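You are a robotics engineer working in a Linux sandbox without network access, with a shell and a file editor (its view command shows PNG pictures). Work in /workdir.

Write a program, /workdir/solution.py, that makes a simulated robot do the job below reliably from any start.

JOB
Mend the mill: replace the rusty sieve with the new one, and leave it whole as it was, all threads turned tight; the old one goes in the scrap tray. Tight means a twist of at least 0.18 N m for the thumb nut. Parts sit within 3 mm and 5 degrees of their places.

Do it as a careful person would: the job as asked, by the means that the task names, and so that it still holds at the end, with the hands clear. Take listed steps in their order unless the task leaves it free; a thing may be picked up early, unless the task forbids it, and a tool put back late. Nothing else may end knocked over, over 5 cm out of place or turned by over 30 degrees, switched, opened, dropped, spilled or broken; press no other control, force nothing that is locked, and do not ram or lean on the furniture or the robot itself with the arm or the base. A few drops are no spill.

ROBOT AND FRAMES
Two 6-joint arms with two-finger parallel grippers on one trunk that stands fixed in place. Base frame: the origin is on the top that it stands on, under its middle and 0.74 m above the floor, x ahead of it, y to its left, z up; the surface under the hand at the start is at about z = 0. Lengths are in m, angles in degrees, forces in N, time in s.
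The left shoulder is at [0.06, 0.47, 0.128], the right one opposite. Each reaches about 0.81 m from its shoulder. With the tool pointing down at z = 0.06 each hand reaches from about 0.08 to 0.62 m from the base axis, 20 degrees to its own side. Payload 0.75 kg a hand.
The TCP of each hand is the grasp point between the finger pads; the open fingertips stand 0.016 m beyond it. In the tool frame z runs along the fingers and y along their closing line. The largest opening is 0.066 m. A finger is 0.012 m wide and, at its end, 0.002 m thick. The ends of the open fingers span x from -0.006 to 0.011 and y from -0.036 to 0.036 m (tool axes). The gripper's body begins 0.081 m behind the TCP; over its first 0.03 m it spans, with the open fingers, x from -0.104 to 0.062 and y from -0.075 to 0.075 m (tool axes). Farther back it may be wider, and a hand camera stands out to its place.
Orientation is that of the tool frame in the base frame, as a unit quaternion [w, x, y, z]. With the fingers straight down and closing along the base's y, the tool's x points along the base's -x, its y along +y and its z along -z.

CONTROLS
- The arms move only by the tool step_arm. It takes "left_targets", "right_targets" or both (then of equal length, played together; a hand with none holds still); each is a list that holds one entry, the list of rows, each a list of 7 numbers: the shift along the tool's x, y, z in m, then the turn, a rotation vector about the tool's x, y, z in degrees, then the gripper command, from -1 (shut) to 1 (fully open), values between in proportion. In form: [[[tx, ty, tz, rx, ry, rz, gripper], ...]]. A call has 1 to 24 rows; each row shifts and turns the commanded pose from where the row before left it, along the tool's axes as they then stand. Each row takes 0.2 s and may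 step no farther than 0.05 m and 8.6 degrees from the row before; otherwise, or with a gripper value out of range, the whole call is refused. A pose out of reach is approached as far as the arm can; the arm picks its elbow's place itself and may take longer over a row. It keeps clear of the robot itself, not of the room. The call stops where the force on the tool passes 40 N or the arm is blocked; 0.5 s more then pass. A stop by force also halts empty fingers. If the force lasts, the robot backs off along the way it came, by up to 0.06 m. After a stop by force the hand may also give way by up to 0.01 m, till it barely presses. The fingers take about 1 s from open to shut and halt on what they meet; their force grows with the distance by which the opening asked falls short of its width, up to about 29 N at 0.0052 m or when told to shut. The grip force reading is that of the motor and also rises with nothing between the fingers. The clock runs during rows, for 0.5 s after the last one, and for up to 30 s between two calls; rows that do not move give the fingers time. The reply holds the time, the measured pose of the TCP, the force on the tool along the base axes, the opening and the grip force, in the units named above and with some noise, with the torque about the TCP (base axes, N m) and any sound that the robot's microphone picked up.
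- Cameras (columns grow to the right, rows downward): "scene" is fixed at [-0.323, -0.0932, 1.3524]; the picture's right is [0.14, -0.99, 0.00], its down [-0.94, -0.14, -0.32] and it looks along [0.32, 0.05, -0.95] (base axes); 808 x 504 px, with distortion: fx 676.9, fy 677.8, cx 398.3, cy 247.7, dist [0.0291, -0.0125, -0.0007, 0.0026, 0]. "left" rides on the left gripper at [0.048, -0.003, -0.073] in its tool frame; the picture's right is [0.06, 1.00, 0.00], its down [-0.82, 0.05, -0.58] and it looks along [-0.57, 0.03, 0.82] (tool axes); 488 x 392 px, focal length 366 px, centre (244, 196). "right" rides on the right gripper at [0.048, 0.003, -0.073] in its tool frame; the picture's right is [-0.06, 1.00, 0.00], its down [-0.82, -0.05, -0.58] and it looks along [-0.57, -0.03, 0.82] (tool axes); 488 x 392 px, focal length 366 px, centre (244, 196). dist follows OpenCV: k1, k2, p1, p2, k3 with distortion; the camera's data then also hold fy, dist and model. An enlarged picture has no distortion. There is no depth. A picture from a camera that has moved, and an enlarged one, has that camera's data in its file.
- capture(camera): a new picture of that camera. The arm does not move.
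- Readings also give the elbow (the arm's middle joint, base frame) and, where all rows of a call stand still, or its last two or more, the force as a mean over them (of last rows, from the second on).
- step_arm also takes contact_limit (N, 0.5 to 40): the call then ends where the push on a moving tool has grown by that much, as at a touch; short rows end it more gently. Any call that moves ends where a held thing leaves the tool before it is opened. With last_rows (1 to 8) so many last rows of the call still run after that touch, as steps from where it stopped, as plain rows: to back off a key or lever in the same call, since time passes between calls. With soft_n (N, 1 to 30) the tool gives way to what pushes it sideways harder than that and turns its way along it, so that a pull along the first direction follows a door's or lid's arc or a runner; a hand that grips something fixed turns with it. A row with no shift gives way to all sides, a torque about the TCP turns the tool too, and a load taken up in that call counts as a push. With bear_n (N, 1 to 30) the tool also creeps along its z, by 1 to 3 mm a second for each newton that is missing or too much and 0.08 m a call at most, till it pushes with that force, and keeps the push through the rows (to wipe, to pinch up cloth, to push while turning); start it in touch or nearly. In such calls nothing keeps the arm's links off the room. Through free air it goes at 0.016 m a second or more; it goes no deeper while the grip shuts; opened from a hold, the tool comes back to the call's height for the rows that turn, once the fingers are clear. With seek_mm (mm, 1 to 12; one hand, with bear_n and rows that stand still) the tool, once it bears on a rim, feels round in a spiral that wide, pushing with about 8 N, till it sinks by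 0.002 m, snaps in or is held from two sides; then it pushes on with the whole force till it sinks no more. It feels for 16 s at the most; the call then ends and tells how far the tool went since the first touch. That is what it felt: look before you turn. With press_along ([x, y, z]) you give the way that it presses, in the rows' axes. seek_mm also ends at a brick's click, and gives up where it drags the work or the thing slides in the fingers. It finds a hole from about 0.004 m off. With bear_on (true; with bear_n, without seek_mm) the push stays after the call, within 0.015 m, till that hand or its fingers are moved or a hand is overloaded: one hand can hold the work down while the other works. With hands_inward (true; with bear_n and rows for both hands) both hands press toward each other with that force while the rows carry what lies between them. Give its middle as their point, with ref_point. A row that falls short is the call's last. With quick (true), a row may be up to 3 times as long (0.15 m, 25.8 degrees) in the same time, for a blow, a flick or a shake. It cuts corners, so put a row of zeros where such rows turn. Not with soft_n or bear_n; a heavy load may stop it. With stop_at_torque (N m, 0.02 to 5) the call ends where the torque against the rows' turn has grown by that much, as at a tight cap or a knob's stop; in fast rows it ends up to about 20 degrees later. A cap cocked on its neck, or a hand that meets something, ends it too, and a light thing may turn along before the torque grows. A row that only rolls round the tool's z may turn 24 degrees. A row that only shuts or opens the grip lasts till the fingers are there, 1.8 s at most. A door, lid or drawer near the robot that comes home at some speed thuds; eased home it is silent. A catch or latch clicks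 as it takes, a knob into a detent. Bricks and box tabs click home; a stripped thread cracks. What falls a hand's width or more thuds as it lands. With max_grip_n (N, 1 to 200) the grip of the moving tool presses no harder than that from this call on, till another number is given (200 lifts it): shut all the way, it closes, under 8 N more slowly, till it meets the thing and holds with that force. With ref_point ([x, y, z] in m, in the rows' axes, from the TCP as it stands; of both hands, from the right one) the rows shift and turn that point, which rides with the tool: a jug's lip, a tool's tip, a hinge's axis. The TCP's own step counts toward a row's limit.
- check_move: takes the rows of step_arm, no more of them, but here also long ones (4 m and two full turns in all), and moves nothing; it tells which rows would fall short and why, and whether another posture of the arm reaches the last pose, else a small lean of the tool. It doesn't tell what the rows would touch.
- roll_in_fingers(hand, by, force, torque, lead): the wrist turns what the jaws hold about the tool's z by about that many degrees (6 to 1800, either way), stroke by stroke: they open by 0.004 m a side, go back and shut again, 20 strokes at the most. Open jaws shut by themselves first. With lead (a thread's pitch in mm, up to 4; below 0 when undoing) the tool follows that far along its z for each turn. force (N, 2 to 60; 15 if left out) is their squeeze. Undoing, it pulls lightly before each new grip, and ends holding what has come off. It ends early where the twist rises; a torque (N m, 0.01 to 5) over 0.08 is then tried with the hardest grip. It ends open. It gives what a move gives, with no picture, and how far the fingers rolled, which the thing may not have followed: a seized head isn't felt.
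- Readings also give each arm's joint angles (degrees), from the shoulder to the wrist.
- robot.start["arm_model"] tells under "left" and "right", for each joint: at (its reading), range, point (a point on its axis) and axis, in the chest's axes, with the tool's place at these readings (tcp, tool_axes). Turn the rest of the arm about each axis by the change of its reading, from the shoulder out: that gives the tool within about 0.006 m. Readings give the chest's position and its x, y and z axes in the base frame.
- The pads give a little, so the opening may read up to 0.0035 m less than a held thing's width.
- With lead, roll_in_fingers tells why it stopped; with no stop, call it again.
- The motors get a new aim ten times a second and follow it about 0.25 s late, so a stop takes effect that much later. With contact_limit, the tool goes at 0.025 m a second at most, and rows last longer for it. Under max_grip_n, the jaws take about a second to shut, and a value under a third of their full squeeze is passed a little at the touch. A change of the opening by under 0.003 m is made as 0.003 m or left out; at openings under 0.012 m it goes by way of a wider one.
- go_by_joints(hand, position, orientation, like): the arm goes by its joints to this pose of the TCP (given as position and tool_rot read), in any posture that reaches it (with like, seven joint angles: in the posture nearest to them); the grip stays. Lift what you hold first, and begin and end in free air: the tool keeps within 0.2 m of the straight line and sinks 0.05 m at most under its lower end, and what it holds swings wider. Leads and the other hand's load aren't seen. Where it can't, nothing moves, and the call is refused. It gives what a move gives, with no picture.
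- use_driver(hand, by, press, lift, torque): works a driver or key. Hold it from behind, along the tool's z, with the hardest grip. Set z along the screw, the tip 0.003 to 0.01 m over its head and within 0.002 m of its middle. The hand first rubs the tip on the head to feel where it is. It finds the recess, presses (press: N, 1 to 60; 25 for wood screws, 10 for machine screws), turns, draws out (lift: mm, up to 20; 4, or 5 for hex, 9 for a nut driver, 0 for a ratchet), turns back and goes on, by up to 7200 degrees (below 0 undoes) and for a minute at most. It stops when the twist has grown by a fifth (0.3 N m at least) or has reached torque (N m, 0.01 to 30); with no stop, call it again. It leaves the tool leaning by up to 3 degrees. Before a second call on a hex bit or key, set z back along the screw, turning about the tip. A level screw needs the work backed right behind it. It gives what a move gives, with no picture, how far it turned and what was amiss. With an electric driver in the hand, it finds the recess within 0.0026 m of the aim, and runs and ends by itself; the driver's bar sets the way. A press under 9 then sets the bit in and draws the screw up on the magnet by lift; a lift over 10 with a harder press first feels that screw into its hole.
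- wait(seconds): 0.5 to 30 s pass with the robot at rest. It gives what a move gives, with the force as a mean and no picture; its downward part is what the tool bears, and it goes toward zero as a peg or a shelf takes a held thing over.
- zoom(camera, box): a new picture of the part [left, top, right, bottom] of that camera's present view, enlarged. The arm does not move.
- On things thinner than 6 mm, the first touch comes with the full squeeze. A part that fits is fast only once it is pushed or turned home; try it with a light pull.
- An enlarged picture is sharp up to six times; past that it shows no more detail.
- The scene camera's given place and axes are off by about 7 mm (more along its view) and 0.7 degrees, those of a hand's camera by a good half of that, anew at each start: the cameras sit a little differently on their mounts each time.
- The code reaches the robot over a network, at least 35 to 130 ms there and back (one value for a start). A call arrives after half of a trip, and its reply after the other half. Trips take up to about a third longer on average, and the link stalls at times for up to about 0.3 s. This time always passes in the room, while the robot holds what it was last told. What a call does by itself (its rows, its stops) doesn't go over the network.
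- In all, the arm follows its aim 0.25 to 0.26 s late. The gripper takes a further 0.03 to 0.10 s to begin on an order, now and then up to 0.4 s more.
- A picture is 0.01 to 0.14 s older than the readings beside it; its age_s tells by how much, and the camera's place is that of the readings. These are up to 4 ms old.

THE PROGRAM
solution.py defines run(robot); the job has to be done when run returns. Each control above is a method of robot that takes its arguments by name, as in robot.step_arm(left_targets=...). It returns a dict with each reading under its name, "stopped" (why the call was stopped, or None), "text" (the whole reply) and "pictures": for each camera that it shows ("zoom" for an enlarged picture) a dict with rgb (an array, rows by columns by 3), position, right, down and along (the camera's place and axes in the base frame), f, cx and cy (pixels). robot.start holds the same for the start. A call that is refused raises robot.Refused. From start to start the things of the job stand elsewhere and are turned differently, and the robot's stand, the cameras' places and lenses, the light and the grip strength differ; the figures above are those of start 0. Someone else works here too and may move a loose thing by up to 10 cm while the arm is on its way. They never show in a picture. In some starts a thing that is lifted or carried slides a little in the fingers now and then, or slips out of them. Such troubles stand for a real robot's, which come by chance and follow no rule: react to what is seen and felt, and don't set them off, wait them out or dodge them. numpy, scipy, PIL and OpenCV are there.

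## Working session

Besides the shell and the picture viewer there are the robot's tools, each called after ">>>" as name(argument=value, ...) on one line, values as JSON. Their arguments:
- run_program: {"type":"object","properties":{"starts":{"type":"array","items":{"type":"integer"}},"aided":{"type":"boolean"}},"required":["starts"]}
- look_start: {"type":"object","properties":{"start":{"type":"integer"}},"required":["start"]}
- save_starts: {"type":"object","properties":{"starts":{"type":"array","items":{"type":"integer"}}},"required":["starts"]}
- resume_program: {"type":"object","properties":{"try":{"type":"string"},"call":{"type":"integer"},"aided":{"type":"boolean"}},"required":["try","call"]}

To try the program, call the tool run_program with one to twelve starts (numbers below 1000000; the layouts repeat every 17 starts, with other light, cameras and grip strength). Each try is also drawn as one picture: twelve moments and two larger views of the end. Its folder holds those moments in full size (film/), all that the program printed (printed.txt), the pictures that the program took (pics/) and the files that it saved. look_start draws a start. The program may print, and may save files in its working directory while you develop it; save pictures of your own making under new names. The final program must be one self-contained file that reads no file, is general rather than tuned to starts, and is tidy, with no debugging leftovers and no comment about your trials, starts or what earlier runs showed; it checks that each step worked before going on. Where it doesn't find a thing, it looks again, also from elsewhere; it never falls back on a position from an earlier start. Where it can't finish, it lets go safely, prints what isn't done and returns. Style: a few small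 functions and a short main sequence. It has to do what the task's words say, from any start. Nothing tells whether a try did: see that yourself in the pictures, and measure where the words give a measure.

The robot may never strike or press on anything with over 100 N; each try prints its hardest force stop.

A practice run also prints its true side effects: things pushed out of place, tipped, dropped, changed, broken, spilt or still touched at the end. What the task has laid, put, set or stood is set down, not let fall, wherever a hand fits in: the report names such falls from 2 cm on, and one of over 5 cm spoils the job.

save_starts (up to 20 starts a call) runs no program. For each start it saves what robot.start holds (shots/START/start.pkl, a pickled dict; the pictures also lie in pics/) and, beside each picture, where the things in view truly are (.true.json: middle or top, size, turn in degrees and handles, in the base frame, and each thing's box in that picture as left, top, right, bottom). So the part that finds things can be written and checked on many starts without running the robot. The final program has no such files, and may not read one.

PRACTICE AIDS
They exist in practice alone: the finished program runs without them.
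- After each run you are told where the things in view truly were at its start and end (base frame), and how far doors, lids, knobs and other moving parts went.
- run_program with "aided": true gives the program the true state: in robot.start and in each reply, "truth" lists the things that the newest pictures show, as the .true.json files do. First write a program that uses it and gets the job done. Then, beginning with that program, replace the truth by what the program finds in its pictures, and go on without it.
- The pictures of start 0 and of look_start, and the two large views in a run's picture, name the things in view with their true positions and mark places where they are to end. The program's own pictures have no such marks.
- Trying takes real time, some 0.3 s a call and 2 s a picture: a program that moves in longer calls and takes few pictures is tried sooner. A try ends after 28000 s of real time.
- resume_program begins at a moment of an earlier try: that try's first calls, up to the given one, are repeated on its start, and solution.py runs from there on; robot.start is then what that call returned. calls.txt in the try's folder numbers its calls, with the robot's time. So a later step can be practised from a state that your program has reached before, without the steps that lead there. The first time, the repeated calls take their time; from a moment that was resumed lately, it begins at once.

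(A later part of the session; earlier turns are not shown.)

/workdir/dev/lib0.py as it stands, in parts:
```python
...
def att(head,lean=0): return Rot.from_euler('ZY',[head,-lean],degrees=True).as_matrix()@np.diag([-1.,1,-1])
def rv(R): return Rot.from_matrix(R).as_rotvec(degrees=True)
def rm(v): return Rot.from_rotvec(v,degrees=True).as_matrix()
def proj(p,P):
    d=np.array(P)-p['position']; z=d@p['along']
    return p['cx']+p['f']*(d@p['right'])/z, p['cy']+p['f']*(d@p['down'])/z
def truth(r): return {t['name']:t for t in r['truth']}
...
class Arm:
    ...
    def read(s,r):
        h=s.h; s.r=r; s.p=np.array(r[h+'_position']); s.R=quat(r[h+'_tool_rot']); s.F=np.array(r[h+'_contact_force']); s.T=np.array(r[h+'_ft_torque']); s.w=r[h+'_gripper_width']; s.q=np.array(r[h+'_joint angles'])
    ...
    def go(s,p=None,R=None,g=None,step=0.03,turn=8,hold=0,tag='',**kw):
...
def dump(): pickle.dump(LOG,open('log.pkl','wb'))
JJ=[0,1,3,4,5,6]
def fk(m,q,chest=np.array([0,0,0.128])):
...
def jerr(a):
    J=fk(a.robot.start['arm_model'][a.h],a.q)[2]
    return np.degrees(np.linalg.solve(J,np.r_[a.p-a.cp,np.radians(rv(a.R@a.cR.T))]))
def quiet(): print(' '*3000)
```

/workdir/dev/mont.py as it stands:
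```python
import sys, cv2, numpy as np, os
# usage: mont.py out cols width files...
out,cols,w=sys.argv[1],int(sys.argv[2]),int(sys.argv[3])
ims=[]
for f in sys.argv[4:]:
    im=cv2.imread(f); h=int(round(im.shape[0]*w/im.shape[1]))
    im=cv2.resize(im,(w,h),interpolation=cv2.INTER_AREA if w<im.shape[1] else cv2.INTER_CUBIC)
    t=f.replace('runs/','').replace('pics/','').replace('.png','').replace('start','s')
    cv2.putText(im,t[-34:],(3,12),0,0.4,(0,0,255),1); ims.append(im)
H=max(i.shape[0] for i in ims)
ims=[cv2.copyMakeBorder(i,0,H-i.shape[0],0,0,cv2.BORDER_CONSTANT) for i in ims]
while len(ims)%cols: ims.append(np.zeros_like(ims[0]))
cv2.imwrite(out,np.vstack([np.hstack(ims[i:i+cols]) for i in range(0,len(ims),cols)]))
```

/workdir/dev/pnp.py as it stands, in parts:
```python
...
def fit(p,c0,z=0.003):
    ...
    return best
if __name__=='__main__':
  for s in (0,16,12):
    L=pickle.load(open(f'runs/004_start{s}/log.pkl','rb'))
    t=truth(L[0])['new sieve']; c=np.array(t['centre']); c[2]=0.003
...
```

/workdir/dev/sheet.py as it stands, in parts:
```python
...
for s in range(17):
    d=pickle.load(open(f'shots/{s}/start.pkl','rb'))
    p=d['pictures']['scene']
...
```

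```bash
cd /workdir; grep -h '^J' runs/005_start0/printed.txt; python3 - <<'E'
import numpy as np,re
for s in (0,16,12,1):
  for h in ('left','right'):
    D=[];E=[]
    for l in open(f'runs/005_start{s}/printed.txt'):
        if l.startswith('J '+h):
            a,b=re.findall(r'\[.*?\]',l); D.append(eval(a));E.append(eval(b))
    D=np.array(D);E=np.array(E)
    print(s,h,[ (round(float(np.median(E[D[:,j]>2,j])),2),round(float(np.median(E[D[:,j]<-2,j])),2)) for j in range(6)])
E
grep -h "\['" runs/005_start*/printed.txt | cut -c1-20,150-500|head; python3 dev/mont.py dev/m.png 3 488 $(ls runs/005_start0/pics/*left.png | sed -n '3p;4p;7p;8p;9p;10p') $(ls runs/005_start0/pics/*right.png | sed -n '7p;9p;12p')
```

```text
J left [-50.2, -34.8, 53.6, 0.7, -18.8, -69.9] [-0.2, 0.64, -0.14, 0.71, 0.1, -0.02]
J right [-50.8, -36.4, 47.5, 0.6, -11.0, -70.8] [-0.28, 0.71, -0.35, 0.68, 0.35, -0.32]
J left [70.8, 19.8, -18.6, -1.2, -1.7, 20.8] [-0.15, -1.07, 1.11, -0.32, -0.09, 0.29]
J left [0.2, 8.6, -2.4, -0.1, -6.0, -0.1] [0.1, -0.64, 0.62, -0.42, 0.03, 0.18]
J left [0.2, 5.8, -6.5, 0.0, 0.4, 0.2] [0.25, -0.7, 0.71, -0.36, -0.31, 0.32]
J left [-4.9, -1.4, 2.2, 0.0, 0.3, -44.7] [0.17, 1.31, -0.57, -0.3, 0.14, 0.33]
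J left [9.3, -0.4, 0.5, 0.1, 0.0, 88.7] [-0.09, 0.91, 0.02, -0.43, 0.02, -0.44]
J left [-4.5, -24.9, 27.9, -0.3, -18.5, -43.9] [0.23, 0.98, -0.28, -0.65, -0.22, 0.47]
J left [9.3, 28.6, -34.4, 0.0, 19.9, 88.8] [-0.07, -1.23, 1.26, -0.54, -0.44, -0.4]
J left [-79.4, -37.2, 31.5, 1.3, 6.1, -108.8] [0.38, -0.85, 0.48, 0.72, 0.25, 0.34]
J right [76.5, 33.0, -33.6, -1.2, -12.0, 21.7] [0.28, -1.01, 1.11, -0.67, -0.28, 0.74]
J right [0.1, 8.6, -4.5, -0.1, -3.7, -0.2] [0.28, -0.75, 0.68, -0.6, 0.3, 0.36]
J right [-0.1, 6.3, -8.3, 0.0, 1.6, -0.1] [0.26, -0.81, 1.08, -0.63, -0.45, 0.33]
J right [-4.1, -0.8, 3.1, 1.0, -0.2, -44.0] [0.21, 2.02, -0.59, -0.41, 0.39, 0.45]
J right [8.0, -0.6, 0.8, -1.6, -0.5, 87.8] [0.04, 1.41, 0.21, -0.44, -0.11, -0.08]
J right [-3.9, -24.5, 34.6, 0.4, -25.6, -43.7] [0.27, 1.37, -0.63, -0.99, 0.38, 0.52]
J right [7.9, 29.3, -44.5, -1.6, 29.2, 87.5] [-0.03, -0.44, 0.67, -0.82, -0.29, -0.55]
J right [-84.3, -52.5, 53.2, 3.6, 10.6, -108.8] [-0.8, -1.06, 1.08, 1.06, -0.62, -0.86]
J right [107.6, 17.9, 6.0, -2.2, -23.1, 128.1] [0.4, -1.21, 1.38, -1.24, 0.08, 0.91]
J right [0.5, -1.7, 2.4, 0.0, 0.0, -29.3] [0.68, 0.93, -0.17, -1.08, 0.11, 1.34]
J right [-2.3, 5.5, -6.4, -0.1, -0.1, 57.0] [0.65, -0.55, 0.8, -1.3, -0.21, 0.63]
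J right [-19.8, -3.8, 5.6, 21.8, 1.4, -58.5] [0.63, 0.42, 0.27, -1.05, -0.99, 0.8]
J right [35.0, 8.0, -5.9, -35.0, 2.9, 49.8] [0.11, -0.53, 1.0, -0.67, -0.39, 0.6]
0 left [(-0.09, 0.2), (-0.89, 0.64), (-0.21, 0.91), (nan, nan), (-0.1, 0.03), (-0.4, 0.34)]
0 right [(0.11, 0.24), (-0.75, 0.56), (-0.17, 0.9), (0.01, -0.96), (-0.39, 0.3), (0.61, 0.48)]
16 left [(-0.04, -0.07), (-1.17, 0.75), (-0.32, 0.85), (nan, nan), (-0.24, 0.4), (-0.46, -0.01)]
16 right [(-0.05, 0.38), (-0.39, 0.54), (0.06, 0.34), (-0.58, -0.11), (0.1, 0.15), (0.16, 0.78)]
12 left [(0.13, 0.14), (-0.94, 0.47), (-0.04, 0.84), (nan, nan), (-0.2, 0.19), (0.17, 0.26)]
12 right [(0.04, 0.24), (-0.79, 0.24), (-0.15, 0.9), (0.18, -0.24), (-0.26, 0.01), (0.2, 0.65)]
1 left [(0.1, 0.18), (-0.79, 1.08), (-0.33, 0.72), (0.18, 0.26), (-0.39, 0.45), (-0.15, 0.1)]
1 right [(0.09, -0.05), (-0.75, 0.69), (-0.19, 0.69), (nan, nan), (-0.33, 0.32), (-0.4, 0.05)]
numpy/_core/fromnumeric.py:3860: RuntimeWarning: Mean of empty slice.
  return _methods._mean(a, axis=axis, dtype=dtype,
numpy/_core/_methods.py:144: RuntimeWarning: invalid value encountered in scalar divide
  ret = ret.dtype.type(ret / rcount)
```

View /workdir/dev/m.png

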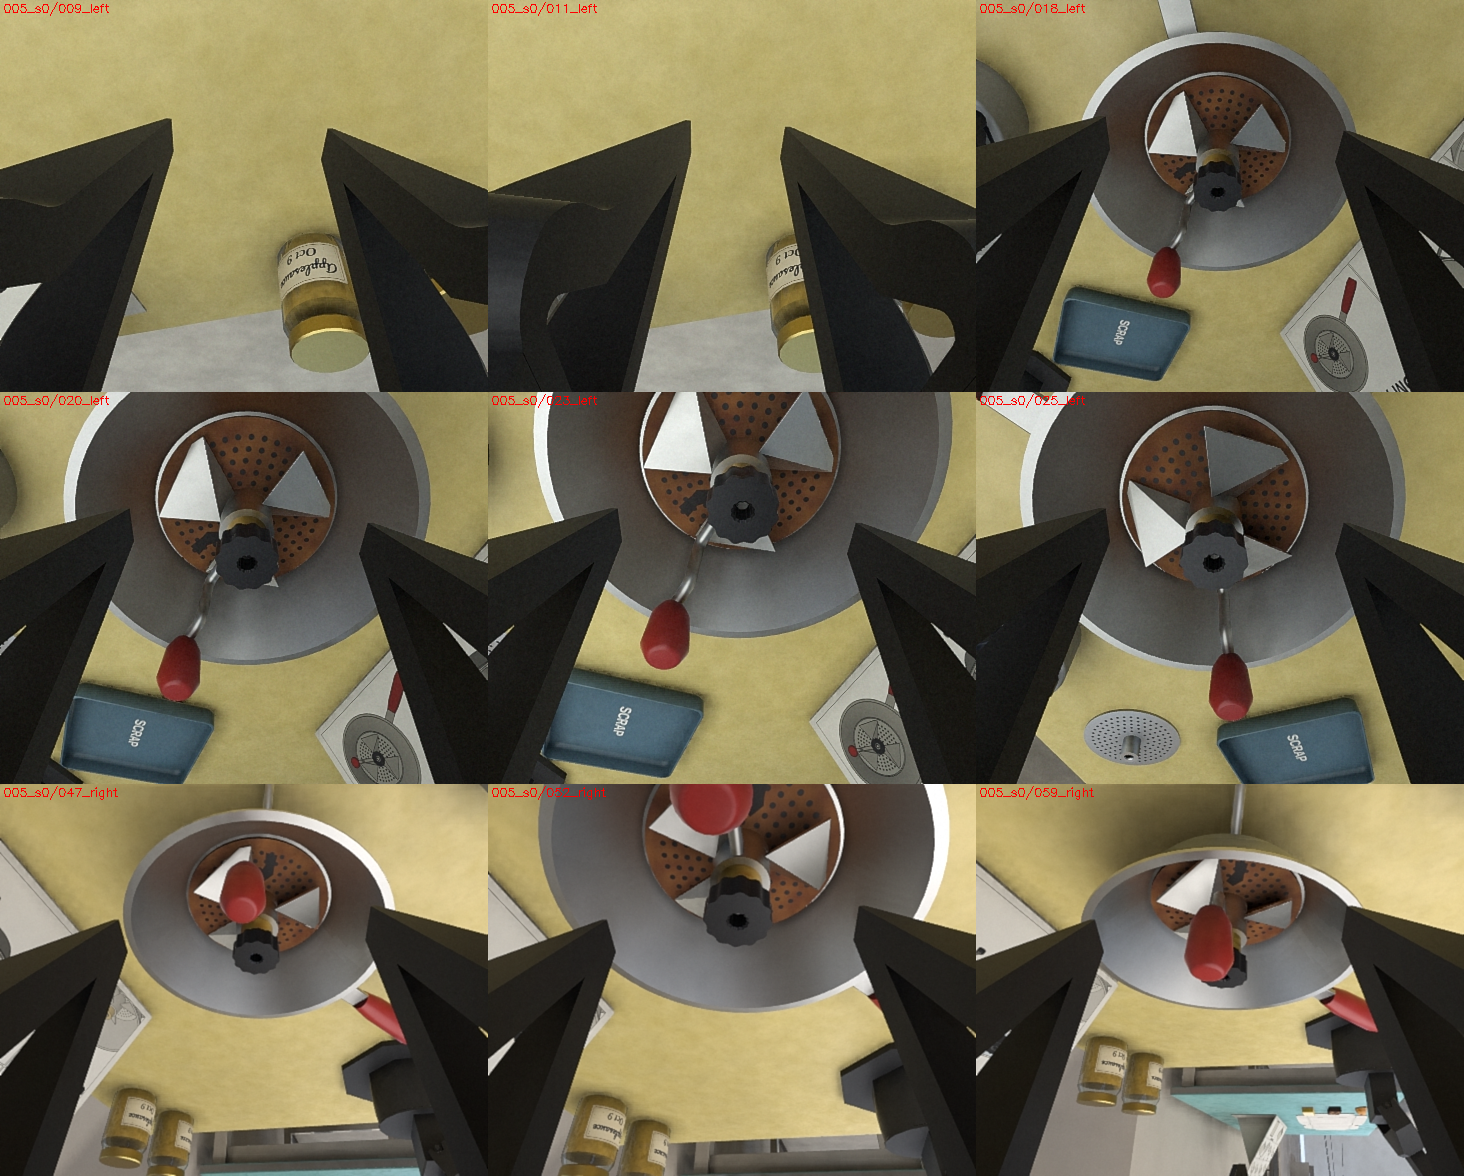

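```bash
cd /workdir; cat > dev/tips.py <<'E'
import sys; sys.path.insert(0,'dev')
from lib0 import *
from scipy import ndimage as ndi
from scipy.optimize import least_squares
def edge_line(g,a,b,L=4):
    for it in range(2):
        t=np.linspace(0.2,0.8,30)[:,None]; P=a+(b-a)*t; d=(b-a)/np.linalg.norm(b-a); n=np.array([-d[1],d[0]])
        s=np.arange(-L,L+.01,.25); X=P[:,None]+s[None,:,None]*n
        pr=ndi.map_coordinates(g,[X[...,1]-.5,X[...,0]-.5],order=3); G=np.abs(np.gradient(pr,axis=1)); G=np.clip(G-0.5*G.max(1,keepdims=True),0,None)
        o=(G*s).sum(1)/G.sum(1); k=np.polyfit(t[:,0],o,1); a,b=a+n*k[1],b+n*(k[0]+k[1])
    return np.cross([*a,1],[*b,1])
def corners(rgb):
    g=rgb.astype(float).mean(2); m=(ndi.gaussian_filter(g,1)<0.62*np.median(g[:100])).astype(np.uint8)
    n,lab=cv2.connectedComponents(m); out=[]
    for sg,x in ((-1,20),(1,468)):
        ys,xs=np.nonzero((lab==lab[330,x])&(np.arange(392)[:,None]<200)&(sg*(np.arange(488)-244)>0)); P=np.c_[xs,ys]+.5
        A=P[np.argmax(-sg*P[:,0]*.6-P[:,1])]; Q=P[(P[:,1]>A[1]+15)&(P[:,1]<A[1]+60)]
        def inner(y): R=P[abs(P[:,1]-y)<.6]; return R[np.argmax(-sg*R[:,0])]
        C=inner(min(A[1]+62,199)); nn=np.array([C[1]-A[1],A[0]-C[0]])*-sg; B=Q[np.argmax(Q@nn)]
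        R=P[abs(P[:,0]-(A[0]+sg*90))<.6]; U=R[np.argmin(R[:,1])]
        l1,l2,l3=edge_line(g,U,A),edge_line(g,A,B),edge_line(g,B,C)
        X=lambda a,b:np.cross(a,b)[:2]/np.cross(a,b)[2]
        A,B=X(l1,l2),X(l2,l3)
        out.append([A,B,X(l1,[1,0,-(A[0]+sg*70)]),X(l3,[0,1,-(B[1]+30)])])
    return np.array(out)
def mount(h):
    s=1 if h=='right' else -1
    return np.array([0.048,0.003*s,-0.073])
if __name__=='__main__':
  M={'left':[], 'right':[]}
  for s in (0,16,12,1):
    for e in pickle.load(open(f'runs/005_start{s}/log.pkl','rb')):
        if e['h'] in M: p=e['pic']; M[e['h']].append(np.c_[e['R'].T@(p['position']-e['p']),e['R'].T@np.array([p['right'],p['down'],p['along']]).T])
  np.set_printoptions(precision=5)
  for h in M: M[h]=np.mean(M[h],0); print(h,M[h].T)
  np.set_printoptions(precision=2)
  for s in (0,16,12):
    L=pickle.load(open(f'runs/005_start{s}/log.pkl','rb'))
    for h in M:
        E=[e for e in L if e['h']==h and e['tag']=='tips']; E=E[:3]+E[4:]
        try: C=np.array([corners(e['pic']['rgb']) for e in E])
        except Exception as x: print(x); continue
        W=np.array([e['w'] for e in E])
        def res(x):
            R=M[h][:,1:]@rm([0,x[7],x[8]]); o=[]
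            for i,w in enumerate(W):
                for j,sg in enumerate((-1,1)):
                    for k in range(2):
                        P=np.array([x[3*k],sg*(w/2*1e3+x[3*k+1])+x[6],x[3*k+2]])/1e3; d=R.T@(P-M[h][:,0]); o+=list(366.5*d[:2]/d[2]+[244,196]-C[i,j,k])
            return o
        r=least_squares(res,[10,0,16,-6,0,16,0,0,0.]); print(s,h,r.x,round(np.std(r.fun),2),W*1e3)
E
python3 dev/tips.py
```

```text
left [[ 0.04771 -0.00307 -0.07402]
 [ 0.05995  0.9982  -0.0004 ]
 [-0.81685  0.04882 -0.57478]
 [-0.57372  0.03478  0.81833]]
right [[ 0.04751  0.0029  -0.07316]
 [-0.05904  0.99826 -0.00035]
 [-0.81676 -0.04852 -0.57491]
 [-0.57392 -0.03365  0.81821]]
0 left [ 6.77  0.06 19.96 -3.7  -0.05 19.75  1.15  0.04 -0.26] 0.24 [66.1 43.  25.9 65.5]
0 right [18.01 -4.11  1.77 12.13 -5.36 -2.72 33.38 20.49 -3.6 ] 35.16 [66.1 43.  25.9 65.9]
16 left [ 8.11  0.14 20.19 -2.43  0.14 20.35 -1.74  0.01 -0.34] 0.22 [66.  42.8 25.8 66. ]
attempt to get argmin of an empty sequence
12 left [10.5  -0.02 11.86  0.18 -0.18 11.48  2.59  0.02 -0.35] 0.33 [65.9 43.  26.  65.7]
12 right [ 28.62 -11.38 -27.03  23.74 -11.87 -27.72  33.14  31.17  14.28] 40.0 [65.9 43.  26.  65.9]
```

```bash
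cd /workdir; python3 - <<'E'
import cv2,numpy as np
a=cv2.imread('runs/005_start0/pics/025_left.png')[0:280,30:330]
b=cv2.imread('runs/005_start16/pics/004_zoom.png') if 0 else None
import glob
f=sorted(glob.glob('runs/005_start16/pics/*zoom.png'))[1]
b=cv2.imread(f)[40:460,190:640]
cv2.imwrite('dev/m.png',np.hstack([cv2.resize(a,(750,700),interpolation=cv2.INTER_CUBIC),cv2.resize(b,(750,700),interpolation=cv2.INTER_CUBIC)]))
E
```

```text
(no output)
```

View /workdir/dev/m.png

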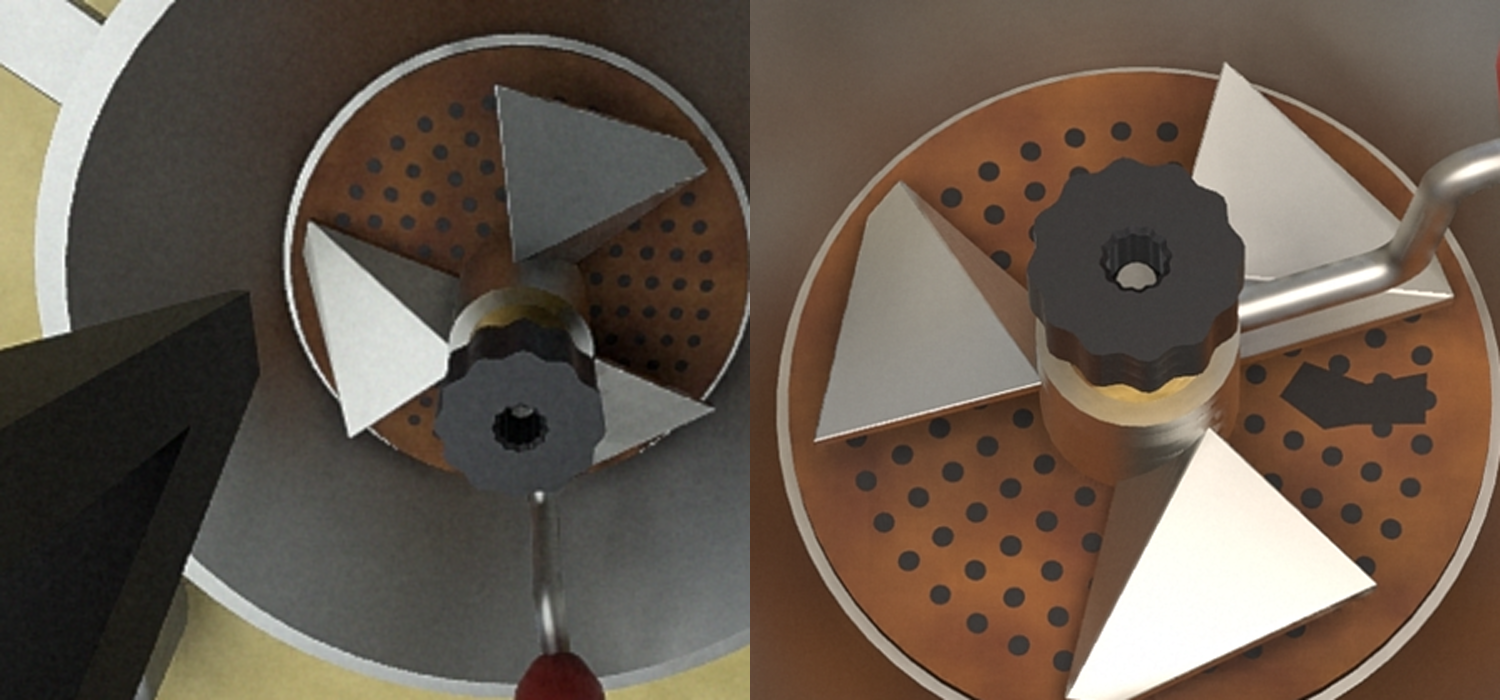

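```bash
cd /workdir; cat > dev/vis.py <<'E'
import numpy as np, cv2
from scipy.spatial import cKDTree
from scipy.spatial.transform import Rotation
UP = np.array([0.0, 0.0, 1.0])
def turn(v): return Rotation.from_rotvec(v, degrees=True).as_matrix()
def turn_of(R): return Rotation.from_matrix(R).as_rotvec(degrees=True)
def unit(v): return v/np.linalg.norm(v,axis=-1,keepdims=True)
class View:
    def __init__(s,pic,eye=None,axes=None):
        s.rgb=pic['rgb']; s.f=pic['f']; s.c=np.array([pic['cx'],pic['cy']])-0.5
        s.eye=np.array(pic['position']) if eye is None else eye
        s.axes=np.array([pic['right'],pic['down'],pic['along']]).T if axes is None else axes
        r,g,b=cv2.split(np.log(cv2.GaussianBlur(s.rgb.astype(np.float32),(0,0),0.8)+12))
        grey=cv2.GaussianBlur(s.rgb.astype(np.float32).mean(2),(0,0),0.7)+12
        s.tones=cv2.merge([grey,g-b,r-g])
        s.open=np.ones(s.rgb.shape[:2],np.float32)
    def project(s,P):
        d=(np.asarray(P)-s.eye)@s.axes
        return s.c+s.f*d[...,:2]/np.maximum(d[...,2:],1e-3)
    def rays(s,uv):
        d=(np.asarray(uv,float)-s.c)/s.f
        return d@s.axes[:,:2].T+s.axes[:,2]
    def on_level(s,uv,z):
        d=s.rays(uv); return s.eye+d*(z-s.eye[2])/d[...,2:]
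def sample(img,uv):
    uv=np.asarray(uv,np.float32); return cv2.remap(img,uv[...,0],uv[...,1],cv2.INTER_LINEAR)
ANY,LIGHTER,DARKER,YELLOWER,LESS_RED=0,1,2,3,4
def circle(r,z,kind=ANY,n=90,arc=(0,360)):
    a=np.radians(np.linspace(*arc,n,endpoint=False)); c,s=np.cos(a),np.sin(a)
    return np.c_[r*c,r*s,z+0*a,-s,c,0*a,kind+0*a]
def find_edges(view,uv,normal,kind,reach):
    steps=np.arange(-reach-1.5,reach+1.6,0.5); line=uv[:,None]+steps[:,None]*normal[:,None]
    t=sample(view.tones,line); ok=sample(view.open,line)>0.99
    d=t[:,4:]-t[:,:-4]; ok=ok[:,4:]&ok[:,:-4]; steps=steps[2:-2]
    level=cv2.blur(t[...,0],(13,1))[:,2:-2]+1
    d[...,0]/=level
    S=np.stack([np.sqrt(d[...,0]**2+d[...,1]**2+d[...,2]**2),d[...,0],-d[...,0],d[...,1]-np.maximum(d[...,2],0),-d[...,2]])[kind.astype(int),np.arange(len(uv))]*ok
    peak=(S[:,1:-1]>=S[:,:-2])&(S[:,1:-1]>S[:,2:])&ok[:,2:]&ok[:,:-2]
    score=np.sqrt(np.maximum(S[:,1:-1],0))*peak*np.exp(-0.5*(steps[1:-1]/reach)**2)
    i=np.arange(len(uv)); j=score.argmax(1)+1
    a,b,c=S[i,j-1],S[i,j],S[i,j+1]
    off=steps[j]+0.25*np.clip((c-a)/np.maximum(2*b-a-c,1e-6),-1,1)
    return off,np.clip((b-0.04)/0.08,0,1)*(score.max(1)>0),ok[:,len(steps)//2]
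def measure(view,O,p,R,reach):
    P=p+O[:,:3]@R.T; uv=view.project(P); t=unit(view.project(P+1e-4*O[:,3:6]@R.T)-uv); n=np.c_[-t[:,1],t[:,0]]
    return (uv,n)+find_edges(view,uv,n,O[:,6],reach)
def fit_outline(view,O,p,R,slack,reaches):
    x=np.zeros(6); slack=np.array(slack,float)
    pose=lambda x:(p+x[:3]*slack[:3],turn(x[3:]*slack[3:])@R)
    def pix(x): q,Q=pose(x); return view.project(q+O[:,:3]@Q.T)
    for reach in reaches:
        uv,n,off,w,vis=measure(view,O,*pose(x),reach)
        J=np.stack([((pix(x+1e-3*e)-uv)*n).sum(1)*1e3 for e in np.eye(6)],1)
        dx=np.zeros(6)
        for sc in np.geomspace(reach,max(reach/8,0.4),6):
            W=w/(1+((off-J@dx)/sc)**2)**2/sc**2*0.3
            dx=np.linalg.solve(J.T@(W[:,None]*J)+np.eye(6),J.T@(W*off)-x)
        x+=dx
    good=(abs(off-J@dx)<0.8)&(w>0.2)
    return (*pose(x),good.sum()/max(vis.sum(),1),vis.mean())
def draw(view,O,p,R,k=1,im=None,col=(0,255,0)):
    if im is None: im=cv2.resize(view.rgb[:,:,::-1],None,fx=k,fy=k,interpolation=cv2.INTER_CUBIC)
    for u in view.project(p+O[:,:3]@R.T):
        u=np.round((u+.5)*k-.5).astype(int)
        if 0<=u[0]<im.shape[1] and 0<=u[1]<im.shape[0]: cv2.circle(im,tuple(map(int,u)),1 if k>1 else 0,col,-1)
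    return im
E
cat > dev/cal1.py <<'E'
import sys; sys.path.insert(0,'dev')
from vis import *
import pickle
from scipy.optimize import least_squares
np.set_printoptions(precision=2,suppress=True,linewidth=200)
def mask(v,h):
    for poly in ([[0,150],[145,100],[150,175],[70,392],[0,392]],[[488,150],[355,100],[345,175],[420,392],[488,392]]): cv2.fillPoly(v.open,[np.array(poly)],0)
G=np.array([0.0915,0.091,0.0592,0.0395,0.0565,0.039])
def mill(G): return np.vstack([circle(0.097,0.091,ANY,120),circle(G[0],G[1],ANY,120),circle(G[2],G[3],DARKER,90),circle(G[4],G[5],LESS_RED,90)])
D=[]
for s in (0,16,12,1):
    L=pickle.load(open(f'runs/005_start{s}/log.pkl','rb'))
    c=np.array([t for t in L[0]['truth'] if t['name']=='thumb nut'][0]['centre'])*[1,1,0]
    for e in L:
        if e['tag']=='mill' and e['h']!='scene':
            v=View(e['pic']); mask(v,e['h'])
            p,R,q,vis=fit_outline(v,np.vstack([circle(0.097,0.091,YELLOWER,120),circle(0.0565,0.039,LESS_RED,60)]),c,np.eye(3),[.01]*3+[3,3,0],(40,25,12,6,3))
            D.append([s,e,v,p,R,c]); 
            if q<0.6: print('low',s,e['h'],q,(p-c)*1e3)
for it,reach in enumerate((4,3,2,2)):
    A=np.zeros((6,6)); b=np.zeros(6)
    for d in D:
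        s,e,v,p,R,c=d; O=mill(G)
        if it: p,R,q,vis=fit_outline(v,O,p,R,[.01]*3+[3,3,0],(2,2)); d[3:5]=p,R
        uv,n,off,w,vis=measure(v,O,p,R,reach)
        def pix(x): return v.project(p+x[6:9]+mill(G+x[:6])[:,:3]@(turn([x[9]*100,x[10]*100,0])@R).T)
        J=np.stack([((pix(1e-5*k)-uv)*n).sum(1)*1e5 for k in np.eye(11)],1); W=w/(1+(off/(reach/3))**2)**2
        H=J.T@(W[:,None]*J); g=J.T@(W*off); K=H[:6,6:]@np.linalg.inv(H[6:,6:]); A+=H[:6,:6]-K@H[6:,:6]; b+=g[:6]-K@g[6:]
        if it==3 and s in(0,12): print(s,e['h'],round(q,2),(p+R@[0,0,.09]-c-[0,0,.09])*1e3,turn_of(R)[:2],np.round(np.median(abs(off[w>.5])),2))
    G=G+np.linalg.solve(A,b); print(G*1e3)
pickle.dump([(d[0],d[1],d[3],d[4],d[5]) for d in D],open('dev/cal1.pkl','wb'))
E
python3 dev/cal1.py
```

```text
low 0 left 0.5673758865248227 [  3.56   8.45 -16.  ]
low 0 left 0.5081967213114754 [  4.09   8.09 -14.38]
low 0 left 0.53125 [  3.85   7.92 -13.4 ]
low 0 left 0.5916666666666667 [  1.39   6.67 -13.28]
low 0 left 0.48148148148148145 [  4.38   5.22 -17.71]
low 0 left 0.55 [  6.98  11.1  -13.27]
low 0 right 0.5703125 [ -6.79  -4.38 -11.22]
low 0 right 0.5196850393700787 [-6.92 -2.19 -8.46]
low 0 right 0.352 [ -1.48  -7.28 -10.23]
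low 0 right 0.5378787878787878 [ -2.79  -5.51 -12.22]
low 0 right 0.3805970149253731 [ -2.76  -7.92 -13.47]
low 16 left 0.5563380281690141 [-18.5   -4.99 -12.24]
low 16 left 0.49572649572649574 [-14.38  -2.25 -10.45]
low 16 left 0.5212765957446809 [-14.46  -2.43 -11.42]
low 16 left 0.5614035087719298 [-14.58  -1.38  -8.38]
low 16 left 0.4778761061946903 [-12.83  -0.36 -11.4 ]
low 16 left 0.48031496062992124 [-10.78  -5.04  -6.38]
low 16 left 0.3937007874015748 [ -8.93  -2.97 -15.55]
low 16 right 0.5086206896551724 [-12.96   9.18  -8.43]
low 16 right 0.5393258426966292 [-14.39   9.02  -9.01]
low 16 right 0.4690265486725664 [-11.03   5.    -9.99]
low 16 right 0.4921875 [-10.22   6.82  -6.56]
low 16 right 0.421875 [-11.28   4.72 -14.38]
low 12 left 0.5971223021582733 [  0.08 -10.47  -2.51]
low 12 left 0.592 [ 1.14 -8.72 -3.64]
low 12 left 0.47572815533980584 [ 0.94 -7.94 -3.37]
low 12 left 0.532258064516129 [ 1.79 -8.87 -2.93]
low 12 left 0.4108527131782946 [ 0.63 -9.36 -1.84]
low 12 right 0.5724137931034483 [-8.46 19.96 -3.65]
low 12 right 0.5886524822695035 [-5.89 16.76 -5.63]
low 12 right 0.5932203389830508 [-5.12 15.61 -6.27]
low 12 right 0.572463768115942 [-5.24 19.05 -4.19]
low 12 right 0.55 [-8.58 11.47 -6.88]
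low 12 right 0.5271317829457365 [-6.12 12.07  2.06]
low 12 right 0.5555555555555556 [-12.51  11.71  -9.65]
low 1 left 0.5862068965517241 [ 12.8   12.72 -18.7 ]
low 1 left 0.5390625 [ 11.96  11.59 -17.52]
low 1 left 0.5757575757575758 [ 11.2   11.66 -16.48]
low 1 left 0.5691056910569106 [ 10.91   8.47 -17.04]
low 1 left 0.4453125 [ 10.28  13.91 -16.9 ]
low 1 left 0.5555555555555556 [ 11.64   9.18 -21.13]
low 1 left 0.5211267605633803 [ 10.84  15.   -12.55]
low 1 right 0.5857142857142857 [-6.66 -1.77 -6.94]
low 1 right 0.5737704918032787 [-5.85 -2.59 -5.96]
low 1 right 0.4895833333333333 [-5.6  -2.98 -5.73]
low 1 right 0.591304347826087 [-6.35 -5.66 -5.26]
low 1 right 0.5833333333333334 [-3.24 -0.7  -5.75]
low 1 right 0.5037593984962406 [-5.68 -2.38 -8.53]
low 1 right 0.4701492537313433 [ 0.52 -0.34 -5.39]
[91.21 91.2  59.17 40.95 56.6  41.53]
[91.16 91.23 59.19 41.93 56.67 42.93]
[91.16 91.23 59.22 42.41 56.73 43.41]
0 left 0.79 [  4.62   5.88 -15.85] [1.75 0.36] 0.17
0 left 0.78 [  5.08   5.26 -14.39] [1.8  0.43] 0.22
0 left 0.74 [  5.29   4.85 -13.31] [1.94 0.73] 0.27
0 left 0.8 [  2.18   3.67 -13.68] [1.84 0.38] 0.18
0 left 0.71 [  6.44   6.95 -13.45] [1.72 0.36] 0.18
0 left 0.73 [  5.6    2.7  -16.93] [1.67 0.34] 0.22
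0 left 0.75 [  6.71   9.16 -12.86] [1.53 0.1 ] 0.18
0 right 0.81 [ -3.12  -3.84 -12.3 ] [-0.22  3.11] 0.2
0 right 0.77 [ -1.22  -4.07 -11.15] [-0.31  3.17] 0.27
0 right 0.71 [ -1.81  -4.15 -10.53] [-0.32  3.34] 0.27
0 right 0.69 [-1.84 -2.19 -8.69] [-0.07  3.02] 0.2
0 right 0.39 [  0.72  -6.48 -11.25] [0.3  1.86] 0.64
0 right 0.53 [  3.67  -4.8  -12.36] [-0.34  3.24] 0.23
0 right 0.72 [ -0.31  -9.58 -14.44] [-0.57  2.78] 0.2
12 left 0.81 [-0.52 -8.55 -2.49] [-1.22 -0.53] 0.13
12 left 0.75 [ 0.6  -6.97 -3.72] [-1.19 -0.6 ] 0.19
12 left 0.69 [ 0.68 -6.37 -3.5 ] [-1.09 -0.41] 0.24
12 left 0.76 [ 1.15 -7.54 -3.3 ] [-1.01 -0.48] 0.18
12 left 0.74 [-1.36 -4.97 -2.99] [-1.09 -0.57] 0.17
12 left 0.72 [-0.53 -6.44 -0.8 ] [-1.24 -0.7 ] 0.2
12 left 0.71 [-3.81 -5.75 -3.47] [-0.98 -0.61] 0.2
12 right 0.78 [-7.6  16.55 -3.95] [2.33 0.07] 0.2
12 right 0.78 [-5.34 13.24 -5.76] [2.28 0.04] 0.2
12 right 0.71 [-4.42 12.03 -6.37] [2.16 0.13] 0.25
12 right 0.74 [-5.37 14.99 -4.47] [ 2.6  -0.22] 0.17
12 right 0.69 [-7.58  8.79 -7.23] [2.13 0.45] 0.21
12 right 0.54 [-5.25 12.28  0.37] [ 2.22 -0.68] 0.23
12 right 0.72 [-11.49   8.9   -9.66] [2.   0.72] 0.15
[91.15 91.23 59.25 42.68 56.79 43.72]
```

```bash
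cd /workdir; cat > dev/cal2.py <<'E'
import sys; sys.path.insert(0,'dev')
from lib0 import *
import pnp, os
from scipy.optimize import least_squares
np.set_printoptions(precision=1,suppress=True,linewidth=200)
if not os.path.exists('dev/cal2.pkl'):
    obs=[]
    for s,e,p,R,c in pickle.load(open('dev/cal1.pkl','rb')):
        obs.append((s,e['h'],e['q'],e['p'],e['R'],e['pic']['position'],p+R@[0,0,0.0437+0.03],R[:,2],c+[0,0,0.07],'mill'))
    for s in (0,16,12,1):
      for run in (4,5):
        if run==4 and s==1: continue
        L=pickle.load(open(f'runs/00{run}_start{s}/log.pkl','rb')); T={}
        for e in L:
            if e.get('truth'): T.update(truth(e))
        c=np.array(T['new sieve']['centre']); c[2]=0.004
        for e in L:
            if e['h'] in('left','right') and (run==4 or e['tag']=='sieve'):
                sc,x=pnp.fit(e['pic'],c)
                if sc<0.3: obs.append((s,e['h'],e['q'],e['p'],e['R'],e['pic']['position'],x[:3],rm([x[3],x[4],0])[:,2],c,'sieve'))
    pickle.dump(obs,open('dev/cal2.pkl','wb'))
obs=pickle.load(open('dev/cal2.pkl','rb'))
for s,h in ((0,'right'),(16,'right'),(12,'right'),(1,'left'),(0,'left'),(16,'left'),(12,'left'),(1,'right')):
    m=pickle.load(open(f'runs/005_start{s}/log.pkl','rb'))[-1]['model'][h]
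    O=[o for o in obs if o[:2]==(s,h)]
    sig=np.array([2]*5+[0.01]+[4]*3+[.3]*3+[1,1,1]+[.4]*6+[1.0])
    def res(x,full=False):
        r=[]
        for _,_,q,p,R,eye,P,n,c,kind in O:
            p0,R0,J=fk(m,q); dq=np.zeros(7); dq[JJ]=x[:6]; dq[[1,3,5]]-=x[12:15]*J[2,[1,2,4]]/0.3
            p1,R1,_=fk(m,q+dq); E=R1@R0.T
            M=R@rm(x[9:12])@R.T
            Q=eye+R@x[6:9]/1e3+M@(P-eye)*(1+x[21]/100)
            Q=p1+E@(Q-p0); k=15 if kind=='mill' else 18
            r.append(np.r_[(Q-c)*1e3-x[k:k+3],np.degrees((E@M@n)[:2])])
        r=np.array(r)
        return r if full else np.r_[(r/[.4,.4,.4,.15,.15]).ravel(),x/sig]
    x=least_squares(res,np.zeros(len(sig)),loss='soft_l1',f_scale=2).x
    print(s,h,len(O),'dq',x[:5],'mount',x[6:9],x[9:12],'sag',x[12:15],'scale',x[21:],'rms',np.round(np.median(abs(res(x,1)),0)*1.5,2).tolist())
E
python3 dev/cal2.py
```

```text
0 right 28 dq [ 1.2 -0.1 -0.3 -2.6 -0.8] mount [0.7 0.1 0.4] [ 0.3  0.3 -1. ] sag [-0.1 -0.1  0.2] scale [-0.7] rms [0.27, 0.24, 0.24, 0.1, 0.1]
16 right 27 dq [ 0.9  0.5 -0.8 -3.5  1.4] mount [-0.2 -3.9  1.2] [ 0.1  0.3 -2.1] sag [-0.3 -0.2  0.3] scale [-1.2] rms [0.28, 0.14, 0.2, 0.12, 0.04]
12 right 24 dq [-0.7  0.1  0.2 -1.1  2.7] mount [-0.7  8.2 -0.2] [-0.2 -0.1  2.4] sag [-0.2 -0.6  1.1] scale [-1.1] rms [0.29, 0.42, 0.38, 0.07, 0.06]
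1 left 12 dq [ 0.3 -1.   2.5  1.  -2.1] mount [-0.6 -3.5 -4.4] [-0.1  0.   0.9] sag [ 0.1 -1.6  0.7] scale [-1.1] rms [0.18, 0.43, 0.28, 0.13, 0.09]
0 left 7 dq [ 0.5 -0.8  0.8  0.3 -1.4] mount [ 2.9 -1.8 -5.4] [-0.1 -0.2 -0.1] sag [ 0.3 -0.6  0.8] scale [-0.7] rms [0.15, 0.15, 0.11, 0.09, 0.07]
16 left 7 dq [ 1.2  1.4 -5.3 -3.2  1.9] mount [0.8 1.5 2.4] [ 0.  -0.1 -1. ] sag [-0.5  2.7 -0.5] scale [-0.8] rms [0.33, 0.47, 0.45, 0.11, 0.09]
12 left 7 dq [-0.7 -0.8 -0.   0.3  1.5] mount [-1.8 -3.4  3.2] [-0.   0.2 -0.5] sag [ 0.3 -0.1  0.5] scale [-0.7] rms [0.24, 0.43, 0.21, 0.07, 0.15]
1 right 7 dq [ 0.7 -0.5 -0.1 -0.7 -0.3] mount [-0.9 -3.6  2.3] [0.3 0.2 0.3] sag [ 0.3 -0.3  0.3] scale [-0.8] rms [0.26, 0.28, 0.09, 0.05, 0.05]
```

```bash
cd /workdir; cat > dev/kfit.py <<'E'
import sys,re; sys.path.insert(0,'dev')
from lib0 import *
np.set_printoptions(precision=2,suppress=True,linewidth=200)
for s in (0,16,12):
    m=pickle.load(open(f'shots/{s}/start.pkl','rb'))['arm_model']['right']
    q=pickle.load(open(f'runs/004_start{s}/log.pkl','rb'))[1]['q']; J=fk(m,q)[2]
    E=[];T=[]
    for l in list(open(f'runs/004_start{s}/printed.txt'))[1:53]:
        v=[np.array(x.split(),float) for x in re.findall(r'\[(.*?)\]',l[l.index(' p ['):])]
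        E.append(np.degrees(np.linalg.solve(J,np.r_[v[1]/1e3,np.radians(v[2])]))); T.append(J.T@np.r_[v[3],v[4]])
    E=np.array(E);T=np.array(T)
    K=np.array([np.polyfit(E[:,j],T[:,j],1) for j in range(6)])
    print(s,'K Nm/deg',K[:,0],'res',(T-E*K[:,0]-K[:,1]).std(0),'\n   max',np.percentile(T,95,axis=0),'min',np.percentile(T,5,axis=0))
    if s==0: print(np.c_[E,T][:22])
E
python3 dev/kfit.py
```

```text
0 K Nm/deg [0.51 0.79 5.44 0.16 0.34 0.05] res [0.23 1.06 1.18 0.19 1.21 0.04] 
   max [0.46 2.27 4.37 0.36 2.05 0.07] min [-0.45 -1.23 -3.37 -0.27 -2.03 -0.05]
[[-0.01 -0.77 -0.09 -0.77  0.46  0.42 -0.15 -1.26 -0.57 -0.    0.77  0.03]
 [ 0.26 -0.61 -0.07 -0.9   0.31  0.64 -0.07 -1.   -0.46  0.08  0.64  0.06]
 [ 0.26 -0.61 -0.03 -0.9   0.27  0.65 -0.11 -1.2  -0.91 -0.03  0.43 -0.01]
 [ 0.25 -0.55 -0.07 -0.87  0.36  0.62  0.15 -0.91 -0.24  0.16  0.69  0.02]
 [ 0.6   0.27 -0.49 -0.89  0.33  0.99 -0.17 -0.86 -2.99  0.04 -1.18  0.07]
 [-0.12 -0.6   0.48 -0.89  0.21  0.26 -0.3   0.62  3.38 -0.09  2.21 -0.  ]
 [-0.12 -0.8   0.72 -0.92  0.06  0.28 -0.14  0.79  4.51 -0.01  2.19 -0.01]
 [ 0.33  0.38 -0.54 -0.93  0.15  0.73  0.29 -0.5  -2.04  0.29 -1.25  0.05]
 [ 0.42 -0.93  0.69 -0.96  0.13  0.94  0.12  0.89  4.38  0.23  1.93  0.07]
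 [-0.11  1.31 -0.59 -0.98  0.46  0.3  -0.43 -0.21 -4.36 -0.3  -2.37 -0.02]
 [-0.    1.19 -0.7  -1.01  0.58  0.43 -0.13 -0.21 -4.16 -0.04 -2.21  0.02]
 [ 0.64 -0.89  1.03 -0.96  0.22  1.06  0.15  0.89  4.36  0.24  2.67  0.05]
 [ 0.56  0.97  0.95 -0.92 -0.51  0.97  0.07  2.28  2.23  0.09 -0.26  0.01]
 [ 0.08 -0.75 -0.15 -0.93  0.42  0.48  0.06 -1.67 -2.12  0.11 -0.02  0.08]
 [-0.15 -0.72 -0.12 -0.97  0.25  0.38  0.15 -1.43 -1.91  0.15 -0.02  0.04]
 [-0.09  0.88  1.16 -1.01 -0.49  0.35 -0.01  2.43  2.04  0.08 -0.51  0.04]
 [ 0.03  0.83  0.88 -0.92 -0.31  0.43 -0.23  2.35  2.39 -0.04 -0.28  0.07]
 [ 0.06  0.94  0.56 -0.92 -0.09  0.46  0.52  1.97  2.2   0.42 -0.11  0.06]
 [ 0.26  0.94  0.49 -0.95 -0.14  0.68  0.19  2.27  2.55  0.23 -0.06  0.08]
 [ 0.32  1.01  0.33 -0.95 -0.05  0.73  0.48  1.62  0.68  0.39 -0.89  0.06]
 [ 0.43  0.99  0.36 -0.98 -0.16  0.85  0.44  1.73  0.9   0.36 -0.82  0.04]
 [ 0.36  1.04  0.24 -0.98 -0.09  0.79  0.27  0.99 -1.43  0.24 -1.59  0.06]]
16 K Nm/deg [0.54 0.66 5.31 0.22 1.71 0.03] res [0.17 0.85 1.35 0.22 1.13 0.03] 
   max [0.31 1.42 4.1  0.33 2.16 0.05] min [-0.36 -1.06 -3.72 -0.28 -2.21 -0.04]
12 K Nm/deg [ 0.61  0.68  5.76 -0.78  2.71  0.04] res [0.21 0.8  1.1  0.23 1.16 0.04] 
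   max [0.37 1.69 3.93 0.38 2.13 0.08] min [-0.43 -1.19 -3.51 -0.33 -2.24 -0.05]
```

```bash
cd /workdir; cat > dev/kfit.py <<'E'
import sys,re; sys.path.insert(0,'dev')
from lib0 import *
np.set_printoptions(precision=2,suppress=True,linewidth=200)
for s in (0,16):
    m=pickle.load(open(f'shots/{s}/start.pkl','rb'))['arm_model']['right']
    q=pickle.load(open(f'runs/004_start{s}/log.pkl','rb'))[1]['q']; J=fk(m,q)[2]
    E=[];T=[]
    for l in list(open(f'runs/004_start{s}/printed.txt'))[1:53]:
        v=[np.array(x.split(),float) for x in re.findall(r'\[(.*?)\]',l[l.index(' p ['):])]
        E.append(np.degrees(np.linalg.solve(J,np.r_[v[1]/1e3,np.radians(v[2])]))); T.append(np.r_[v[3],v[4]])
    E=np.array(E);T=np.array(T)
    A=np.c_[E[:,[0,1,2,4]],np.ones(len(E))]; K=np.linalg.lstsq(A,T,rcond=None)[0]
    print(s,'wrench per deg of j1 j2 j3 j5\n',K[:4],'res',(T-A@K).std(0)); print('Jinv rows\n',np.linalg.inv(J)[[0,1,2,4]])
E
python3 dev/kfit.py
```

```text
0 wrench per deg of j1 j2 j3 j5
 [[ -1.63  -1.42   0.08  -0.07   0.    -0.04]
 [ -1.05   4.59  -4.84   0.11   0.01   0.01]
 [  2.28 -11.03  -9.42   0.24   0.05  -0.02]
 [  0.68  -3.51  -0.97  -0.63  -0.16  -0.02]] res [1.02 2.36 1.7  0.2  0.06 0.04]
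Jinv rows
 [[-3.41 -0.89  0.    0.18 -0.68 -0.  ]
 [-0.81  3.1  -1.53 -0.62 -0.16 -0.01]
 [ 0.85 -3.26 -2.08  0.65  0.16  0.01]
 [-0.08  0.14  3.62 -1.   -0.27 -0.01]]
16 wrench per deg of j1 j2 j3 j5
 [[ -2.81   0.47  -0.49   0.04   0.01  -0.04]
 [ -0.46   7.4   -7.08   0.39   0.01   0.02]
 [  0.14  -9.3  -10.46   0.2    0.    -0.01]
 [  0.03  -2.53  -5.93  -0.1   -0.06   0.01]] res [0.93 2.12 1.67 0.16 0.03 0.03]
Jinv rows
 [[-4.75 -0.37  0.    0.07 -0.95 -0.01]
 [-0.29  3.69 -1.7  -0.73 -0.06 -0.01]
 [ 0.22 -2.84 -2.36  0.57  0.04  0.  ]
 [ 0.03 -0.85  4.06 -0.84 -0.07 -0.01]]
```

```bash
cd /workdir; cat dev/lib0.py - > solution.py <<'E'
def path(a,poses):
    rows=[]
    for p,R in poses:
        rows.append([*map(float,a.cR.T@(p-a.cp)),*map(float,rv(a.cR.T@R)),float(a.g)]); a.cp,a.cR=p,R
    a.read(a.robot.step_arm(**{a.h+'_targets':[rows]}))
def dither(a,amps,d):
    J=fk(a.robot.start['arm_model'][a.h],a.q)[2]; x=J@np.radians(d); p,R=a.cp,a.cR
    path(a,[(p+k*x[:3],rm(np.degrees(k*x[3:]))@R) for k in amps])
def run(robot):
    s=robot.start; T=truth(s)
    a=Arm(robot,'left'); Arm(robot,'right').go([0.28,-0.47,0.22],att(20))
    c=np.array(T['rusty sieve']['centre']); c[2]=0.18; R=att(-100)
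    a.go(c+[0,0,0.03],R)
    alt=lambda v:[x*(-1)**i for i,x in enumerate(v)]
    d=np.array([0.2,0.9,0.6,0.2,0.35,0.35])
    V={'fast12':(alt(np.linspace(2,0,12)),d),'fast23':(alt(np.linspace(2,0,23)),d),'slow':(np.repeat(alt(np.linspace(1.6,0,11)),2),d),'fast23b':(alt(np.linspace(2,0,23)),d*[1,1,-1,1,-1,1]),'fast12b':(alt(np.linspace(3,0,12)),d*[1,1,-1,1,-1,1]),'slowb':(np.repeat(alt(np.linspace(1.6,0,11)),2),d*[1,1,-1,1,-1,1])}
    for n,(amps,dd) in V.items():
        E=[];B=[];Q=[]
        for v in ([1,0,0],[-1,0,0],[0,1,0],[0,-1,0],[0,0,1],[0,0,-1]):
            path(a,[(c+0.02*np.array(v),R)]*3+[(c,R)]); B.append(a.p-c); t=a.r['time_s']
            dither(a,amps,dd); E.append(np.r_[(a.p-c)*1e3,rv(a.R@R.T),a.F]); Q.append(jerr(a))
        print('V',n,round(a.r['time_s']-t,1),'before',np.round(np.std(B,0)*1e3,1),'std',np.round(np.std(E,0),2),'mean',np.round(np.mean(E,0),1),np.round(np.std(Q,0),2))
    quiet()
E
```

```text
(no output)
```

>>> run_program(starts=[16,12], aided=true)

```text
start 16: the program ran to its end; ended at 218 s after 74 calls; force stops 0; side effects: none; picture: runs/006_start16/film.png
truly, at the start (base frame, m): food mill bowl middle [0.21, 0.06, 0.046], turned -77.0 degrees; new sieve middle [0.072, -0.261, 0.012], turned -103.0 degrees; paddle crank middle [0.219, -0.002, 0.088], turned -97.0 degrees; thumb nut middle [0.222, 0.012, 0.091], turned -77.0 degrees; rusty sieve middle [0.222, 0.012, 0.048], turned -77.0 degrees; scrap top [0.283, -0.248, 0.004], turned -77.0 degrees; scrap tray middle [0.283, -0.248, 0.011], turned -77.0 degrees; food mill leaflet middle [0.49, 0.147, 0.133], turned -93.0 degrees
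truly, at the end (base frame, m): food mill bowl middle [0.21, 0.06, 0.046], turned -77.0 degrees; new sieve middle [0.072, -0.261, 0.012], turned -103.0 degrees; paddle crank middle [0.219, -0.002, 0.088], turned -97.0 degrees; rusty sieve middle [0.222, 0.012, 0.048], turned -77.0 degrees; scrap top [0.283, -0.248, 0.004], turned -77.0 degrees; food mill leaflet middle [0.49, 0.147, 0.133], turned -93.0 degrees; scrap tray middle [0.283, -0.248, 0.011], turned -77.0 degrees

start 12: the program ran to its end; ended at 211 s after 74 calls; force stops 0; side effects: none; picture: runs/006_start12/film.png
truly, at the start (base frame, m): food mill bowl middle [0.159, 0.111, 0.046], turned -90.0 degrees; new sieve middle [0.116, -0.245, 0.012], turned -119.0 degrees; paddle crank middle [0.153, 0.049, 0.088], turned -110.0 degrees; thumb nut middle [0.16, 0.062, 0.091], turned -90.0 degrees; rusty sieve middle [0.16, 0.062, 0.048], turned -90.0 degrees; scrap top [0.326, -0.193, 0.004], turned -96.0 degrees; food mill leaflet middle [0.453, 0.179, 0.133], turned -87.0 degrees; scrap tray middle [0.326, -0.193, 0.011], turned -96.0 degrees; canning jar middle [0.54, 0.47, 0.059], turned -76.0 degrees
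truly, at the end (base frame, m): food mill bowl middle [0.159, 0.111, 0.046], turned -90.0 degrees; new sieve middle [0.116, -0.245, 0.012], turned -119.0 degrees; paddle crank middle [0.153, 0.049, 0.088], turned -110.0 degrees; rusty sieve middle [0.16, 0.062, 0.048], turned -90.0 degrees; scrap top [0.326, -0.193, 0.004], turned -96.0 degrees; food mill leaflet middle [0.453, 0.179, 0.133], turned -87.0 degrees; scrap tray middle [0.326, -0.193, 0.011], turned -96.0 degrees
```

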